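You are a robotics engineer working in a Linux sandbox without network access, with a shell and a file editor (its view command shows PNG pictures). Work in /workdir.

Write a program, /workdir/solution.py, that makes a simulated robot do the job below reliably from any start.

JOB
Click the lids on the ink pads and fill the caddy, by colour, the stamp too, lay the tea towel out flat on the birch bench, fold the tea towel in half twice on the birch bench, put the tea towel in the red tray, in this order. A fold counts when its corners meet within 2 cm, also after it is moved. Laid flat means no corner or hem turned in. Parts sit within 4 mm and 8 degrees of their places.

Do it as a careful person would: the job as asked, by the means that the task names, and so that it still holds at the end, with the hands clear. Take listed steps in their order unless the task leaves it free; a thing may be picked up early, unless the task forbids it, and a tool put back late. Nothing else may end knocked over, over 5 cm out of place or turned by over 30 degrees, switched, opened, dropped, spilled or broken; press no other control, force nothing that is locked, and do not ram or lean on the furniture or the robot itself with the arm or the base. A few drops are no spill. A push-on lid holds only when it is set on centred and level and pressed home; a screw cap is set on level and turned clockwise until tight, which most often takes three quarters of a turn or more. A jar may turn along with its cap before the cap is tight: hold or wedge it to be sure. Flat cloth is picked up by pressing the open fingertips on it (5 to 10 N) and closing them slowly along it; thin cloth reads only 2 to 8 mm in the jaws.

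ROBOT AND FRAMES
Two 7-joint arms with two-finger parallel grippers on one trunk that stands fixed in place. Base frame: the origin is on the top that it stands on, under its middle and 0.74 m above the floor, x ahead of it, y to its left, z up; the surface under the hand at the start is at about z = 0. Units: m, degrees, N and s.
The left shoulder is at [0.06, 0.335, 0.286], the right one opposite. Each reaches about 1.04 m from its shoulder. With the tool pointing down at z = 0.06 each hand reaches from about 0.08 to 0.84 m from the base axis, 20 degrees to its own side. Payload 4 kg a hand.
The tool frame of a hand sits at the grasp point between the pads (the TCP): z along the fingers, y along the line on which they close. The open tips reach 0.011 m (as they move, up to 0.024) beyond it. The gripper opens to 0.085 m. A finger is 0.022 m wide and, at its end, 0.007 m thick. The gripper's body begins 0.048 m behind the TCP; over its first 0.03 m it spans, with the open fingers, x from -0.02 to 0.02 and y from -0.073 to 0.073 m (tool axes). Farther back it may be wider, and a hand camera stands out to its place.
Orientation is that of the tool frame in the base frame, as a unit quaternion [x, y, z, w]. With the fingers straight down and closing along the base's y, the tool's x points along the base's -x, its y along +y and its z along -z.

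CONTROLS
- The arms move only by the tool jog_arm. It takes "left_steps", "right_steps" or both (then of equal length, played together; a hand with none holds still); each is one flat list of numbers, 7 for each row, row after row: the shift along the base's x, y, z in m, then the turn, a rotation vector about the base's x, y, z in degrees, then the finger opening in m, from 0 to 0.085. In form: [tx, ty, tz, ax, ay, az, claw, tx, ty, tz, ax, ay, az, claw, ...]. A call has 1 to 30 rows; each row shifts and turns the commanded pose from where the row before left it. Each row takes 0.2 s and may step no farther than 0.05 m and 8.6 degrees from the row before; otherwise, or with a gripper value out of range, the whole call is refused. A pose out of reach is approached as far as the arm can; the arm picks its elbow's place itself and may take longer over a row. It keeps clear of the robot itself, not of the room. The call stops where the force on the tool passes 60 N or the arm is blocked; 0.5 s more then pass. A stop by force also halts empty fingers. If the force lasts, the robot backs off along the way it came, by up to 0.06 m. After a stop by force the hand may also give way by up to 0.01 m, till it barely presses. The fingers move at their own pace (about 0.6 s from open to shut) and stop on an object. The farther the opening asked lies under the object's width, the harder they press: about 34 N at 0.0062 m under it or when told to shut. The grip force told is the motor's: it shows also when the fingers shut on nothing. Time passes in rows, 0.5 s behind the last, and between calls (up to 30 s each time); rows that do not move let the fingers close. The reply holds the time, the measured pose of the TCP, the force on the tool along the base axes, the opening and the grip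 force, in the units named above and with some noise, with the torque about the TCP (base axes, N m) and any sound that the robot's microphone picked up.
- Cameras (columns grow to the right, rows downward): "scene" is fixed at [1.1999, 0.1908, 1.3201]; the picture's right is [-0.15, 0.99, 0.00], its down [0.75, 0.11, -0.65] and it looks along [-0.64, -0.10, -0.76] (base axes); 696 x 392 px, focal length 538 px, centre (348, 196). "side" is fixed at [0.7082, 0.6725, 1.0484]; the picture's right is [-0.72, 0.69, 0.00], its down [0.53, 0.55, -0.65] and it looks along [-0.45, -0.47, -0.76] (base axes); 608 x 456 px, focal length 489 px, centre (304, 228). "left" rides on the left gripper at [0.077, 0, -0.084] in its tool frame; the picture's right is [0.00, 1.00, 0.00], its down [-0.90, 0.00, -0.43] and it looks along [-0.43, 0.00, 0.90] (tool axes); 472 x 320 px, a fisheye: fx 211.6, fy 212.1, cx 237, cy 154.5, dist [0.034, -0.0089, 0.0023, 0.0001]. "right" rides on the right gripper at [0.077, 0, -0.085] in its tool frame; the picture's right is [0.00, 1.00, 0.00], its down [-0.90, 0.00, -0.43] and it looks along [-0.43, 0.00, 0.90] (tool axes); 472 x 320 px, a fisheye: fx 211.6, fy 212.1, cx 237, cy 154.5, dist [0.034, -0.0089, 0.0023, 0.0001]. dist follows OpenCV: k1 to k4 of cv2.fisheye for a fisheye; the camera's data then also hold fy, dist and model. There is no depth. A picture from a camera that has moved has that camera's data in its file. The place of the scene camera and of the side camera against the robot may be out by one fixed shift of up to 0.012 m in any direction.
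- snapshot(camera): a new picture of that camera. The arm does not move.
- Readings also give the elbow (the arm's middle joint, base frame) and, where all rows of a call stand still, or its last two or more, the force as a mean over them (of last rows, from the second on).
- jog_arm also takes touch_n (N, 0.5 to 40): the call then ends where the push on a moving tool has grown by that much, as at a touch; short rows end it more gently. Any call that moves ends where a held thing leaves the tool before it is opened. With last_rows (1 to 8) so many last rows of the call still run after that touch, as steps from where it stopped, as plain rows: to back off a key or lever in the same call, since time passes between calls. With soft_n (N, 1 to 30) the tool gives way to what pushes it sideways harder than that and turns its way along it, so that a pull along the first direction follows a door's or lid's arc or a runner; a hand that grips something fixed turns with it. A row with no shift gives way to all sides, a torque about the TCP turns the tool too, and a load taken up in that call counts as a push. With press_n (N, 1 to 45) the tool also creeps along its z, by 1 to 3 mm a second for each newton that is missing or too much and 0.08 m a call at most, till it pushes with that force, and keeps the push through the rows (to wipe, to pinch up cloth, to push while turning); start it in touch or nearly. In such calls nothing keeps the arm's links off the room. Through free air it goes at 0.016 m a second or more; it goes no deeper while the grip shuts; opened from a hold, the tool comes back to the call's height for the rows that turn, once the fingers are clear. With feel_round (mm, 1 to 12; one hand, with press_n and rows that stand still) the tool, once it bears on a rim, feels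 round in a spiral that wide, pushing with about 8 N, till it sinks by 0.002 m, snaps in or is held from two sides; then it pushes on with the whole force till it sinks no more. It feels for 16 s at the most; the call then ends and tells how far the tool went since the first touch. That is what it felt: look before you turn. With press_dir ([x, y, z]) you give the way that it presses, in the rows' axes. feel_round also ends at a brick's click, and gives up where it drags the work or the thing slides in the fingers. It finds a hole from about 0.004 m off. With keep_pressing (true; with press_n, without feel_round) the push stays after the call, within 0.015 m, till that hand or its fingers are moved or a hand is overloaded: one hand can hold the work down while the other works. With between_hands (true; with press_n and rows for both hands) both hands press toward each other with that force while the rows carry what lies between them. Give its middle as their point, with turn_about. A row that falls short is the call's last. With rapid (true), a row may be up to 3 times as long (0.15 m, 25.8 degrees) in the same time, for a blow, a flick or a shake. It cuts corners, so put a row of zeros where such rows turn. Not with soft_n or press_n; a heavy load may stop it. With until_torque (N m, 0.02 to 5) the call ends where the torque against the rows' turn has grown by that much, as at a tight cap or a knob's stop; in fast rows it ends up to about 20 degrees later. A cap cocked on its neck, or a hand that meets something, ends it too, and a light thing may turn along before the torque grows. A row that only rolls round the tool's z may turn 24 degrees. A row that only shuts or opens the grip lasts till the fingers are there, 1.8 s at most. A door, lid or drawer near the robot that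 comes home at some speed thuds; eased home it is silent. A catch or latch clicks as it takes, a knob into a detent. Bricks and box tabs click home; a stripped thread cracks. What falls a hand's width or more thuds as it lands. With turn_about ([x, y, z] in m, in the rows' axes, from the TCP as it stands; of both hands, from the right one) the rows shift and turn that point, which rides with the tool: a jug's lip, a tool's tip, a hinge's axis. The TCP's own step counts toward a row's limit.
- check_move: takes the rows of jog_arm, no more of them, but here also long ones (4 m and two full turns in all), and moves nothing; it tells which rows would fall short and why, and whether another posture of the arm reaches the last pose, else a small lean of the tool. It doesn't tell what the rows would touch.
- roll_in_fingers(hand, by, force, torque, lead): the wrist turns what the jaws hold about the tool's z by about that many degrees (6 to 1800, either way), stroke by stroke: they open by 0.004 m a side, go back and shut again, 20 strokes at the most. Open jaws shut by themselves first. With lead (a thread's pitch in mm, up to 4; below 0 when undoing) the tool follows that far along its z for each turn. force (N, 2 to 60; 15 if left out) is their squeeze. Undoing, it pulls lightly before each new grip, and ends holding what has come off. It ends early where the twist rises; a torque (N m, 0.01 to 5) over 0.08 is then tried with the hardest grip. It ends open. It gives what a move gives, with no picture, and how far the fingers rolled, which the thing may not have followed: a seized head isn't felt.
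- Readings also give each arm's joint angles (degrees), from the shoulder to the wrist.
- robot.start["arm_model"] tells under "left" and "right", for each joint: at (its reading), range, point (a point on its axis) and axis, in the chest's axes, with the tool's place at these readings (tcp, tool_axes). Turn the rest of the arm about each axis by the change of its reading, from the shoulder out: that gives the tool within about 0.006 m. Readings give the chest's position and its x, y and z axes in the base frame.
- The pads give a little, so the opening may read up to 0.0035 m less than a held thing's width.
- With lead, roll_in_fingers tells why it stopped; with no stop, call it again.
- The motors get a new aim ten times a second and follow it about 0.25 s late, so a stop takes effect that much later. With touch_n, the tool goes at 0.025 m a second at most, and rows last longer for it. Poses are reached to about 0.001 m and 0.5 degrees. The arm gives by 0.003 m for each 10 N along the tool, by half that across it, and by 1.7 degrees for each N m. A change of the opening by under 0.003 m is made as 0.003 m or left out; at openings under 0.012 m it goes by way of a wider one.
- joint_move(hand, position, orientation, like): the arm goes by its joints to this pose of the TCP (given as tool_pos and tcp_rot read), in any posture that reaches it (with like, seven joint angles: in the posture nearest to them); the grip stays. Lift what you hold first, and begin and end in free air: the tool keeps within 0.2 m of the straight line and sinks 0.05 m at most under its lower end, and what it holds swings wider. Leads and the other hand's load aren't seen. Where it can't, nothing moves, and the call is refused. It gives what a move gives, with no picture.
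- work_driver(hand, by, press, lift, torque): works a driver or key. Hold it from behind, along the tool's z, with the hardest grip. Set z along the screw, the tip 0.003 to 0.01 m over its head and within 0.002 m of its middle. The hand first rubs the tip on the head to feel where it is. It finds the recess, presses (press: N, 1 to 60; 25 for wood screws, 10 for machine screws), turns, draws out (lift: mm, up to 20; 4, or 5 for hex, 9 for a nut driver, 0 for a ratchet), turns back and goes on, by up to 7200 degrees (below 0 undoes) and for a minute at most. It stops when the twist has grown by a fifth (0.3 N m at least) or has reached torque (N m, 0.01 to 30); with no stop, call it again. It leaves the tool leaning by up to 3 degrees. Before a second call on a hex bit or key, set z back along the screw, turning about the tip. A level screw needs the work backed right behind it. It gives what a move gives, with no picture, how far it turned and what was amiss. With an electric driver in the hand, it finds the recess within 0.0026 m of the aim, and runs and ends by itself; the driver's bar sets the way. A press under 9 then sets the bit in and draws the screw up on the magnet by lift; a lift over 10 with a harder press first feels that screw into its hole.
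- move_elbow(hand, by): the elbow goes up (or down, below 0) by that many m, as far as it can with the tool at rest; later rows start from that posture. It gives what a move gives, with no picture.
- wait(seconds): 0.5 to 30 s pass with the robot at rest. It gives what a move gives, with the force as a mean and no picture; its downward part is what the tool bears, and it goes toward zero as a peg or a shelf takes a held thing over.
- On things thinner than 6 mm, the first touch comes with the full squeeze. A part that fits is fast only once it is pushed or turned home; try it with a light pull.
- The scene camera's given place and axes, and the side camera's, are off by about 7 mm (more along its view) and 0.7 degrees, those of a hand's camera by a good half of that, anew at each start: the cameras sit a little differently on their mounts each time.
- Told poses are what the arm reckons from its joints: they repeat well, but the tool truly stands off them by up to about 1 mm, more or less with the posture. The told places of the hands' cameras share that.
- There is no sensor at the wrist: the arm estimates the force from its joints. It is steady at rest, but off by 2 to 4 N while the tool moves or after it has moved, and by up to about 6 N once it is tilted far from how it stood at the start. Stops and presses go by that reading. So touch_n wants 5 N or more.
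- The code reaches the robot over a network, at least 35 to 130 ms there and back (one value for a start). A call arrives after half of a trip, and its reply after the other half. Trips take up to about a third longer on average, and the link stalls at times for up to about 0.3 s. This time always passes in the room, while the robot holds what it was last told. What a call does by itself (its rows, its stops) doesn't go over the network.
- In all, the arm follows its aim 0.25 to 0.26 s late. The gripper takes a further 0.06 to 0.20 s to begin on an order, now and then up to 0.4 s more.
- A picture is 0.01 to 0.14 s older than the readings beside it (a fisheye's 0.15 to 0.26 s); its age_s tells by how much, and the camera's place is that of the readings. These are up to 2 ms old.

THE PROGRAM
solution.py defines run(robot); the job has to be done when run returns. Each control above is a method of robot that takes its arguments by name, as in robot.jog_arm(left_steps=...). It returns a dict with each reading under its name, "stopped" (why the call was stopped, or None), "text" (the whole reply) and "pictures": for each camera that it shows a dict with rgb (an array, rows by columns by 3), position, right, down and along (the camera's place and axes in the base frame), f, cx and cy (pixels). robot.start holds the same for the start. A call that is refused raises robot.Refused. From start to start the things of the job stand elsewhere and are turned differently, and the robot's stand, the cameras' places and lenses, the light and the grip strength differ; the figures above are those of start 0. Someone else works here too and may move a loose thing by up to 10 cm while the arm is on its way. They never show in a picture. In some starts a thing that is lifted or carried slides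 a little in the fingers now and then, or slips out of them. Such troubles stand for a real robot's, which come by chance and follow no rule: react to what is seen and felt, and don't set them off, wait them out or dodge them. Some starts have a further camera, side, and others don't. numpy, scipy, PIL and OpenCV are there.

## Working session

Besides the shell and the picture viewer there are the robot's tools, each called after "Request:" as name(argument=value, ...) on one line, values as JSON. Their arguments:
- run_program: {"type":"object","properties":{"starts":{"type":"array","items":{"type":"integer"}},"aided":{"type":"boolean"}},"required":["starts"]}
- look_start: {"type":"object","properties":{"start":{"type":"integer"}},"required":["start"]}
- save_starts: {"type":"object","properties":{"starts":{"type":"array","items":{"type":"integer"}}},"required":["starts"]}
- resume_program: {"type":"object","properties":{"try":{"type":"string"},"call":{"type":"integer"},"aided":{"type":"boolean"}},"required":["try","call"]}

Start 0 reads:
clock: 0.0
left_tool_pos: [0.4307, 0.1595, 0.2515]
left_tcp_rot: [-0.001, 1.0, -0.002, -0.003]
left_ft_force: [0.0, 0.0, 0.0]
left_wrist_torque: [0.0, 0.0, 0.0]
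left_finger_gap: 0.0853
left_grasp_force: 0.0
left_joint angles: [-5.4, 21.9, -41.1, 96.0, 15.0, 68.0, 140.5]
left_elbow: [0.2121, 0.3509, 0.6779]
right_tool_pos: [0.4385, -0.1401, 0.2892]
right_tcp_rot: [0.001, 1.0, 0.001, -0.001]
right_ft_force: [0.0, 0.0, 0.0]
right_wrist_torque: [0.0, 0.0, 0.0]
right_finger_gap: 0.0853
right_grasp_force: 0.0
right_joint angles: [-1.1, 21.3, -39.1, 88.7, 13.6, 74.9, 140.3]
right_elbow: [0.2089, -0.3401, 0.6791]
chest position: [0.0001, -0.0, 0.2859]
chest axes: [[1.0, -0.0002, 0.0], [0.0002, 1.0, 0.0], [0.0, 0.0, 1.0]]
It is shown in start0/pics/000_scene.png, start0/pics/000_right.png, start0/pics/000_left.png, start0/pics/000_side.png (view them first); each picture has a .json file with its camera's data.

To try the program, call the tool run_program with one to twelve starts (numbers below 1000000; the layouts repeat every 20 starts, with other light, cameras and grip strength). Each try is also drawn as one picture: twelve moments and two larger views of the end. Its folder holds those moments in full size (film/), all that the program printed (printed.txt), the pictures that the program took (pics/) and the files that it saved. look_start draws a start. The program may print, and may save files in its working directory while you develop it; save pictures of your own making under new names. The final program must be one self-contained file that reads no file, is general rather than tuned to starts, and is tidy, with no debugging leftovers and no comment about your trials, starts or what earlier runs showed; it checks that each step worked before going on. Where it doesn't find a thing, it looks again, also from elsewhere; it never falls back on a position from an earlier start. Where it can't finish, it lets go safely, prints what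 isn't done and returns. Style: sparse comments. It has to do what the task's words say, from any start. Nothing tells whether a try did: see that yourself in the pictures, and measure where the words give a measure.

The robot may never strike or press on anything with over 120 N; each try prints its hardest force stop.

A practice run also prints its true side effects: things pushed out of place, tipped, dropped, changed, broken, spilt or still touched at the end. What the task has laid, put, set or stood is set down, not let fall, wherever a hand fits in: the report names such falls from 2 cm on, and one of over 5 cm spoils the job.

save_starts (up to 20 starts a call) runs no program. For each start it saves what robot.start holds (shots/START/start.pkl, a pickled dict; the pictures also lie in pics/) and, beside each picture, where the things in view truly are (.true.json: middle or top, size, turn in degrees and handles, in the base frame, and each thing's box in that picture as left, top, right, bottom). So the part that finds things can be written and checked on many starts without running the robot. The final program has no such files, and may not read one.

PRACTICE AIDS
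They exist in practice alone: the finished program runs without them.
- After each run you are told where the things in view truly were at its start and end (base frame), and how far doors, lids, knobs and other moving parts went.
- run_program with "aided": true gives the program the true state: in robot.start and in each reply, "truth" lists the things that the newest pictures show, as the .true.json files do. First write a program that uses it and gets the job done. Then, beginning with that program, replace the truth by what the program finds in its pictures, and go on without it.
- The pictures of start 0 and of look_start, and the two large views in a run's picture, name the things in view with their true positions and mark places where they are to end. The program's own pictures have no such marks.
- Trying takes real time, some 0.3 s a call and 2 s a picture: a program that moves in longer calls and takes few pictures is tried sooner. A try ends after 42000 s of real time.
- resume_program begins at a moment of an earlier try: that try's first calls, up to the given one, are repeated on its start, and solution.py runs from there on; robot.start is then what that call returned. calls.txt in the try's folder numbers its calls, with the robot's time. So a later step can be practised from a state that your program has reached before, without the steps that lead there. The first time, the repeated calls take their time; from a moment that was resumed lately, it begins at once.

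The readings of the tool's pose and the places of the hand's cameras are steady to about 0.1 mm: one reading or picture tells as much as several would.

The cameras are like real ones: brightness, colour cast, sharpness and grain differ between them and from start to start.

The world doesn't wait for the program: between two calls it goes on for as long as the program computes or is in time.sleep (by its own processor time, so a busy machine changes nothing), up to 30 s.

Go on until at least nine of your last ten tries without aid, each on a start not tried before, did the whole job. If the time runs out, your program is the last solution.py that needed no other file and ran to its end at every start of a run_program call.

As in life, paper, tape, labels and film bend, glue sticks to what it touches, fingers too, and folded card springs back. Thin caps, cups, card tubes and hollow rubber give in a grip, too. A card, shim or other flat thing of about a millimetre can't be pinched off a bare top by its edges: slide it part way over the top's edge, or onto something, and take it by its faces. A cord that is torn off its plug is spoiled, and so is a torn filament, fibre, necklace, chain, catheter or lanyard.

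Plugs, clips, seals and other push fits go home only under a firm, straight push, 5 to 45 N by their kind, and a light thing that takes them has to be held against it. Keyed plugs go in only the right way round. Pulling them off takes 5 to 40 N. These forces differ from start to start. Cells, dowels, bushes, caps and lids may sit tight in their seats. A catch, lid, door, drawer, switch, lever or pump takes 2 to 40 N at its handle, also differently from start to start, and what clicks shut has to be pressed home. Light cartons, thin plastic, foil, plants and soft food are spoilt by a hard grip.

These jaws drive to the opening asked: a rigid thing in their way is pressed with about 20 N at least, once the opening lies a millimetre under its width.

```bash
cd /workdir; ls -laR . | head -60; cat start0/pics/*.json; nproc; free -g; python3 -c "import cv2, scipy, numpy, sys; print(cv2.__version__, scipy.__version__, numpy.__version__, sys.version)"; pip list 2>/dev/null
```

```text
.:
total 16
drwxr-xr-x  4 agent agent 4096 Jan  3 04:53 .
drwxr-xr-x 22 root  root  4096 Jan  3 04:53 ..
drwxr-xr-x  2 agent agent 4096 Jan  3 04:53 pics
drwxr-xr-x  3 agent agent 4096 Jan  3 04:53 start0

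./pics:
total 8
drwxr-xr-x 2 agent agent 4096 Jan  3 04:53 .
drwxr-xr-x 4 agent agent 4096 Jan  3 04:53 ..

./start0:
total 12
drwxr-xr-x 3 agent agent 4096 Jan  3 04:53 .
drwxr-xr-x 4 agent agent 4096 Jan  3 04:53 ..
drwxr-xr-x 2 agent agent 4096 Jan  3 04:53 pics

./start0/pics:
total 1244
drwxr-xr-x 2 agent agent   4096 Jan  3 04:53 .
drwxr-xr-x 3 agent agent   4096 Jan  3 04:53 ..
-rw-r--r-- 1 agent agent    269 Jan  1  1970 000_left.json
-rw-r--r-- 1 agent agent 227524 Jan  1  1970 000_left.png
-rw-r--r-- 1 agent agent    270 Jan  1  1970 000_right.json
-rw-r--r-- 1 agent agent 227624 Jan  1  1970 000_right.png
-rw-r--r-- 1 agent agent    196 Jan  1  1970 000_scene.json
-rw-r--r-- 1 agent agent 395664 Jan  1  1970 000_scene.png
-rw-r--r-- 1 agent agent    196 Jan  1  1970 000_side.json
-rw-r--r-- 1 agent agent 391558 Jan  1  1970 000_side.png
{"position": [0.3544, 0.1604, 0.3353], "right": [0.0002, 1.0, -0.0034], "down": [0.9052, 0.0012, 0.425], "along": [0.425, -0.0032, -0.9052], "f": 211.6, "cx": 237.0, "cy": 154.5, "fy": 212.1, "dist": [0.034, -0.0089, 0.0023, 0.0001], "model": "fisheye", "age_s": 0.231}{"position": [0.3625, -0.1406, 0.3748], "right": [0.0039, 1.0, 0.0013], "down": [0.903, -0.0042, 0.4296], "along": [0.4297, -0.0005, -0.903], "f": 211.6, "cx": 237.0, "cy": 154.5, "fy": 212.1, "dist": [0.034, -0.0089, 0.0023, 0.0001], "model": "fisheye", "age_s": 0.254}{"position": [1.1999, 0.1908, 1.3201], "right": [-0.148, 0.989, 0.0], "down": [0.7523, 0.1126, -0.6491], "along": [-0.6419, -0.0961, -0.7607], "f": 538.5, "cx": 348.0, "cy": 196.0, "age_s": 0.015}{"position": [0.7082, 0.6725, 1.0484], "right": [-0.721, 0.6929, 0.0], "down": [0.5287, 0.5501, -0.6465], "along": [-0.448, -0.4661, -0.7629], "f": 488.8, "cx": 304.0, "cy": 228.0, "age_s": 0.024}2
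               total        used        free      shared  buff/cache   available
Mem:               3           0           3           0           0           3
Swap:              0           0           0
4.12.0 1.16.1 2.3.5 3.13.15 (main, Aug  5 2026, 12:25:43) [GCC 15.3.0]
```

View /workdir/start0/pics/000_scene.png

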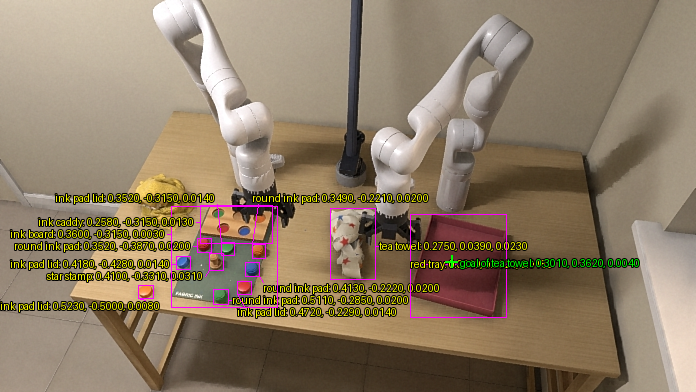

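View /workdir/start0/pics/000_side.png

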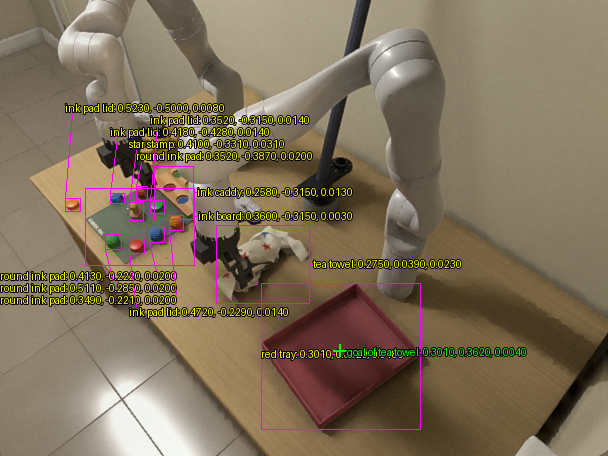

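View /workdir/start0/pics/000_left.png

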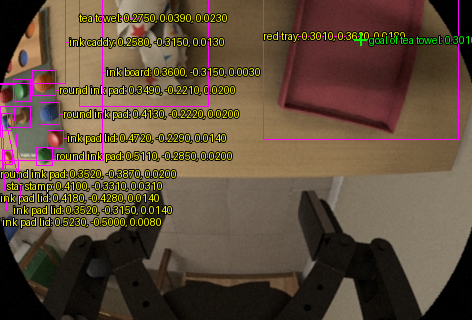

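View /workdir/start0/pics/000_right.png

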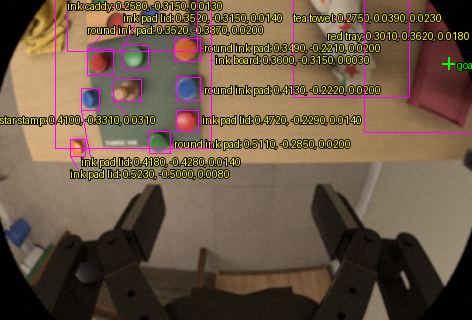

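Request:
save_starts(starts=[0,1,2,3,4,5,6,7,8,9,10,11,12,13,14,15,16,17,18,19])

```text
shots/0: start.pkl, pics/000_scene.true.json, pics/000_right.true.json, pics/000_left.true.json, pics/000_side.true.json
shots/1: start.pkl, pics/000_scene.true.json, pics/000_right.true.json, pics/000_left.true.json, pics/000_side.true.json
shots/2: start.pkl, pics/000_scene.true.json, pics/000_right.true.json, pics/000_left.true.json, pics/000_side.true.json
shots/3: start.pkl, pics/000_scene.true.json, pics/000_right.true.json, pics/000_left.true.json, pics/000_side.true.json
shots/4: start.pkl, pics/000_scene.true.json, pics/000_right.true.json, pics/000_left.true.json, pics/000_side.true.json
shots/5: start.pkl, pics/000_scene.true.json, pics/000_right.true.json, pics/000_left.true.json, pics/000_side.true.json
shots/6: start.pkl, pics/000_scene.true.json, pics/000_right.true.json, pics/000_left.true.json, pics/000_side.true.json
shots/7: start.pkl, pics/000_scene.true.json, pics/000_right.true.json, pics/000_left.true.json, pics/000_side.true.json
shots/8: start.pkl, pics/000_scene.true.json, pics/000_right.true.json, pics/000_left.true.json, pics/000_side.true.json
shots/9: start.pkl, pics/000_scene.true.json, pics/000_right.true.json, pics/000_left.true.json, pics/000_side.true.json
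shots/10: start.pkl, pics/000_scene.true.json, pics/000_right.true.json, pics/000_left.true.json, pics/000_side.true.json
shots/11: start.pkl, pics/000_scene.true.json, pics/000_right.true.json, pics/000_left.true.json, pics/000_side.true.json
shots/12: start.pkl, pics/000_scene.true.json, pics/000_right.true.json, pics/000_left.true.json, pics/000_side.true.json
shots/13: start.pkl, pics/000_scene.true.json, pics/000_right.true.json, pics/000_left.true.json, pics/000_side.true.json
shots/14: start.pkl, pics/000_scene.true.json, pics/000_right.true.json, pics/000_left.true.json, pics/000_side.true.json
shots/15: start.pkl, pics/000_scene.true.json, pics/000_right.true.json, pics/000_left.true.json, pics/000_side.true.json
shots/16: start.pkl, pics/000_scene.true.json, pics/000_right.true.json, pics/000_left.true.json, pics/000_side.true.json
shots/17: start.pkl, pics/000_scene.true.json, pics/000_right.true.json, pics/000_left.true.json, pics/000_side.true.json
shots/18: start.pkl, pics/000_scene.true.json, pics/000_right.true.json, pics/000_left.true.json, pics/000_side.true.json
shots/19: start.pkl, pics/000_scene.true.json, pics/000_right.true.json, pics/000_left.true.json, pics/000_side.true.json
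```

```bash
cd /workdir; ls shots/0 shots/0/pics; cat shots/0/pics/000_scene.true.json; echo; python3 -c "
import pickle
s=pickle.load(open('shots/0/start.pkl','rb'))
for k,v in s.items():
    if k=='pictures':
        for c,p in v.items(): print(c,{a:(b if a!='rgb' else b.shape) for a,b in p.items()})
    else: print(k,repr(v))
"
```

```text
shots/0:
pics
start.pkl

shots/0/pics:
000_left.json
000_left.png
000_left.true.json
000_right.json
000_right.png
000_right.true.json
000_scene.json
000_scene.png
000_scene.true.json
000_side.json
000_side.png
000_side.true.json
{"time_s": 0.0, "things": [{"name": "round ink pad", "centre": [0.352, -0.387, 0.02], "size": [0.036, 0.036, 0.028], "yaw": 90.0, "tilt": 0, "foot_top_z": [0.006, 0.035], "box": [197, 238, 211, 252]}, {"name": "round ink pad", "centre": [0.413, -0.222, 0.02], "size": [0.036, 0.036, 0.028], "yaw": -4.0, "tilt": 0, "foot_top_z": [0.006, 0.035], "box": [245, 262, 259, 276]}, {"name": "round ink pad", "centre": [0.511, -0.285, 0.02], "size": [0.036, 0.036, 0.028], "yaw": -11.0, "tilt": 0, "foot_top_z": [0.006, 0.035], "box": [213, 289, 228, 304]}, {"name": "round ink pad", "centre": [0.349, -0.221, 0.02], "size": [0.036, 0.036, 0.028], "yaw": -155.0, "tilt": 0, "foot_top_z": [0.006, 0.035], "box": [252, 244, 265, 258]}, {"name": "star stamp", "centre": [0.41, -0.331, 0.031], "size": [0.036, 0.036, 0.05], "yaw": 76.0, "tilt": 0, "foot_top_z": [0.006, 0.056], "box": [209, 253, 223, 270]}, {"name": "ink pad lid", "centre": [0.472, -0.229, 0.014], "size": [0.037, 0.037, 0.016], "yaw": 96.0, "tilt": 0, "foot_top_z": [0.006, 0.022], "box": [237, 281, 251, 294]}, {"name": "ink pad lid", "centre": [0.418, -0.428, 0.014], "size": [0.037, 0.037, 0.016], "yaw": -73.0, "tilt": 20, "foot_top_z": [-0.002, 0.029], "box": [176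, 256, 190, 269]}, {"name": "ink pad lid", "centre": [0.352, -0.315, 0.014], "size": [0.037, 0.037, 0.016], "yaw": -90.0, "tilt": 0, "foot_top_z": [0.006, 0.022], "box": [221, 242, 234, 255]}, {"name": "ink pad lid", "centre": [0.523, -0.5, 0.008], "size": [0.037, 0.037, 0.016], "yaw": -140.0, "tilt": 0, "foot_top_z": [0.0, 0.016], "box": [138, 285, 153, 298]}, {"name": "tea towel", "centre": [0.275, 0.039, 0.023], "corners": [[0.402, 0.04, 0.036], [0.397, 0.089, 0.021], [0.153, 0.11, 0.008], [0.16, -0.029, 0.001]], "top_z": 0.063, "own_corners": [[0.381, 0.094, 0.001], [0.293, 0.033, 0.001], [0.182, 0.112, 0.001], [0.245, 0.072, 0.019]], "lies_open": 0.17, "box": [330, 208, 375, 279]}, {"name": "birch bench", "top": [0.165, 0.03, 0.0], "size": [1.46, 0.78], "yaw": 90.0}, {"name": "towel tray", "top": [0.301, 0.362, 0.004], "size": [0.218, 0.272], "yaw": 81.0}, {"name": "red tray", "centre": [0.301, 0.362, 0.018], "size": [0.226, 0.28, 0.035], "yaw": 81.0, "tilt": 0, "foot_top_z": [0.0, 0.035], "box": [410, 214, 506, 317]}, {"name": "ink board", "centre": [0.36, -0.315, 0.003], "size": [0.22, 0.33, 0.006], "yaw": 90.0, "tilt": 0, "foot_top_z": [0.0, 0.006], "box": [171, 206, 277, 307]}, {"name": "ink caddy", "centre": [0.258, -0.315, 0.013], "size": [0.196, 0.108, 0.014], "yaw": 90.0, "tilt": 0, "foot_top_z": [0.006, 0.02], "box": [200, 205, 272, 243]}]}
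stopped None
text 'clock: 0.0\nleft_tool_pos: [0.4307, 0.1595, 0.2515]\nleft_tcp_rot: [-0.001, 1.0, -0.002, -0.003]\nleft_ft_force: [0.0, 0.0, 0.0]\nleft_wrist_torque: [0.0, 0.0, 0.0]\nleft_finger_gap: 0.0853\nleft_grasp_force: 0.0\nleft_joint angles: [-5.4, 21.9, -41.1, 96.0, 15.0, 68.0, 140.5]\nleft_elbow: [0.2121, 0.3509, 0.6779]\nright_tool_pos: [0.4385, -0.1401, 0.2892]\nright_tcp_rot: [0.001, 1.0, 0.001, -0.001]\nright_ft_force: [0.0, 0.0, 0.0]\nright_wrist_torque: [0.0, 0.0, 0.0]\nright_finger_gap: 0.0853\nright_grasp_force: 0.0\nright_joint angles: [-1.1, 21.3, -39.1, 88.7, 13.6, 74.9, 140.3]\nright_elbow: [0.2089, -0.3401, 0.6791]\nchest position: [0.0001, -0.0, 0.2859]\nchest axes: [[1.0, -0.0002, 0.0], [0.0002, 1.0, 0.0], [0.0, 0.0, 1.0]]'
clock 0.0
left_tool_pos [0.4307, 0.1595, 0.2515]
left_tcp_rot [-0.001, 1.0, -0.002, -0.003]
left_ft_force [0.0, 0.0, 0.0]
left_wrist_torque [0.0, 0.0, 0.0]
left_finger_gap 0.0853
left_grasp_force 0.0
left_joint angles [-5.4, 21.9, -41.1, 96.0, 15.0, 68.0, 140.5]
left_elbow [0.2121, 0.3509, 0.6779]
right_tool_pos [0.4385, -0.1401, 0.2892]
right_tcp_rot [0.001, 1.0, 0.001, -0.001]
right_ft_force [0.0, 0.0, 0.0]
right_wrist_torque [0.0, 0.0, 0.0]
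right_finger_gap 0.0853
right_grasp_force 0.0
right_joint angles [-1.1, 21.3, -39.1, 88.7, 13.6, 74.9, 140.3]
right_elbow [0.2089, -0.3401, 0.6791]
chest position [0.0001, -0.0, 0.2859]
chest axes [[1.0, -0.0002, 0.0], [0.0002, 1.0, 0.0], [0.0, 0.0, 1.0]]
scene {'position': array([1.1999, 0.1908, 1.3201]), 'right': array([-0.148,  0.989,  0.   ]), 'down': array([ 0.7523,  0.1126, -0.6491]), 'along': array([-0.6419, -0.0961, -0.7607]), 'f': 538.5, 'cx': 348.0, 'cy': 196.0, 'age_s': 0.015, 'rgb': (392, 696, 3)}
right {'position': array([ 0.3625, -0.1406,  0.3748]), 'right': array([0.0039, 1.    , 0.0013]), 'down': array([ 0.903 , -0.0042,  0.4296]), 'along': array([ 4.297e-01, -5.000e-04, -9.030e-01]), 'f': 211.6, 'cx': 237.0, 'cy': 154.5, 'fy': 212.1, 'dist': array([ 0.034 , -0.0089,  0.0023,  0.0001]), 'model': 'fisheye', 'age_s': 0.254, 'rgb': (320, 472, 3)}
left {'position': array([0.3544, 0.1604, 0.3353]), 'right': array([ 2.0e-04,  1.0e+00, -3.4e-03]), 'down': array([0.9052, 0.0012, 0.425 ]), 'along': array([ 0.425 , -0.0032, -0.9052]), 'f': 211.6, 'cx': 237.0, 'cy': 154.5, 'fy': 212.1, 'dist': array([ 0.034 , -0.0089,  0.0023,  0.0001]), 'model': 'fisheye', 'age_s': 0.231, 'rgb': (320, 472, 3)}
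side {'position': array([0.7082, 0.6725, 1.0484]), 'right': array([-0.721 ,  0.6929,  0.    ]), 'down': array([ 0.5287,  0.5501, -0.6465]), 'along': array([-0.448 , -0.4661, -0.7629]), 'f': 488.8, 'cx': 304.0, 'cy': 228.0, 'age_s': 0.024, 'rgb': (456, 608, 3)}
arm_model {'left': {'at': [-5.39, 21.89, -41.12, 96.04, 14.96, 68.03, 140.48], 'range': [[-175.0, 175.0], [-126.0, 126.0], [-175.0, 175.0], [2.0, 145.0], [-175.0, 175.0], [-117.0, 117.0], [-175.0, 175.0]], 'point': [[0.06, 0.33, -0.1283], [0.0595, 0.3354, 0.0], [0.137, 0.3491, 0.1952], [0.2117, 0.3513, 0.392], [0.3572, 0.2233, 0.315], [0.4327, 0.1607, 0.2751], [0.4316, 0.16, 0.1076]], 'axis': [[0.0, 0.0, -1.0], [-0.0939, 0.9956, 0.0], [0.3712, 0.035, 0.9279], [0.5368, 0.8073, -0.2452], [0.7144, -0.5895, -0.3769], [0.6345, 0.7729, -0.0063], [-0.0063, -0.003, -1.0]], 'slides': [False, False, False, False, False, False, False], 'tcp': [0.4307, 0.1596, -0.0344], 'tool_axes': [[-1.0, -0.0024, 0.0063], [-0.0024, 1.0, -0.003], [-0.0063, -0.003, -1.0]]}, 'right': {'at': [-1.1, 21.3, -39.08, 88.69, 13.59, 74.87, 140.27], 'range': [[-175.0, 175.0], [-126.0, 126.0], [-175.0, 175.0], [2.0, 145.0], [-175.0, 175.0], [-117.0, 117.0], [-175.0, 175.0]], 'point': [[0.06, -0.33, -0.1283], [0.0599, -0.3354, 0.0], [0.1362, -0.3432, 0.196], [0.209, -0.3397, 0.3935], [0.3602, -0.2062, 0.3406], [0.4389, -0.1408, 0.313], [0.4386, -0.1404, 0.1456]], 'axis': [[0.0, 0.0, 1.0], [0.0191, 0.9998, 0.0], [-0.3633, 0.0069, -0.9317], [-0.5723, 0.7874, 0.229], [-0.7433, -0.6161, 0.2606], [-0.6377, 0.7703, 0.0022], [0.001, -0.002, 1.0]], 'slides': [False, False, False, False, False, False, False], 'tcp': [0.4384, -0.1401, 0.0035], 'tool_axes': [[-1.0, 0.0019, 0.001], [0.0019, 1.0, 0.002], [-0.001, 0.002, -1.0]]}}
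```

```bash
cd /workdir; mkdir -p dev tmp; cat > dev/mont.py <<'E'
import sys,cv2,numpy as np
def mont(ims,cols,labels=None):
    h=max(i.shape[0] for i in ims); w=max(i.shape[1] for i in ims)
    rows=(len(ims)+cols-1)//cols
    o=np.zeros((rows*h,cols*w,3),np.uint8)
    for k,i in enumerate(ims):
        if i.ndim==2: i=np.dstack([i]*3)
        r,c=divmod(k,cols); o[r*h:r*h+i.shape[0],c*w:c*w+i.shape[1]]=i
        if labels: cv2.putText(o,str(labels[k]),(c*w+3,r*h+16),0,0.55,(0,255,255),2)
    return o
if __name__=='__main__':
    out=sys.argv[1]; cols=int(sys.argv[2]); sc=float(sys.argv[3])
    ims=[cv2.resize(cv2.imread(f),None,fx=sc,fy=sc,interpolation=cv2.INTER_CUBIC if sc>1 else cv2.INTER_AREA) for f in sys.argv[4:]]
    cv2.imwrite(out,mont(ims,cols,[f.split('/')[-1][:-4] for f in sys.argv[4:]]))
E
python3 -c "
import sys; sys.path.insert(0,'dev')
from mont import *
for a in (0,1):
    ims=[cv2.imread(f'shots/{i}/pics/000_scene.png') for i in range(a*10,a*10+10)]
    cv2.imwrite(f'tmp/m{a}.png',mont(ims,3,list(range(a*10,a*10+10))))
"
```

```text
(no output)
```

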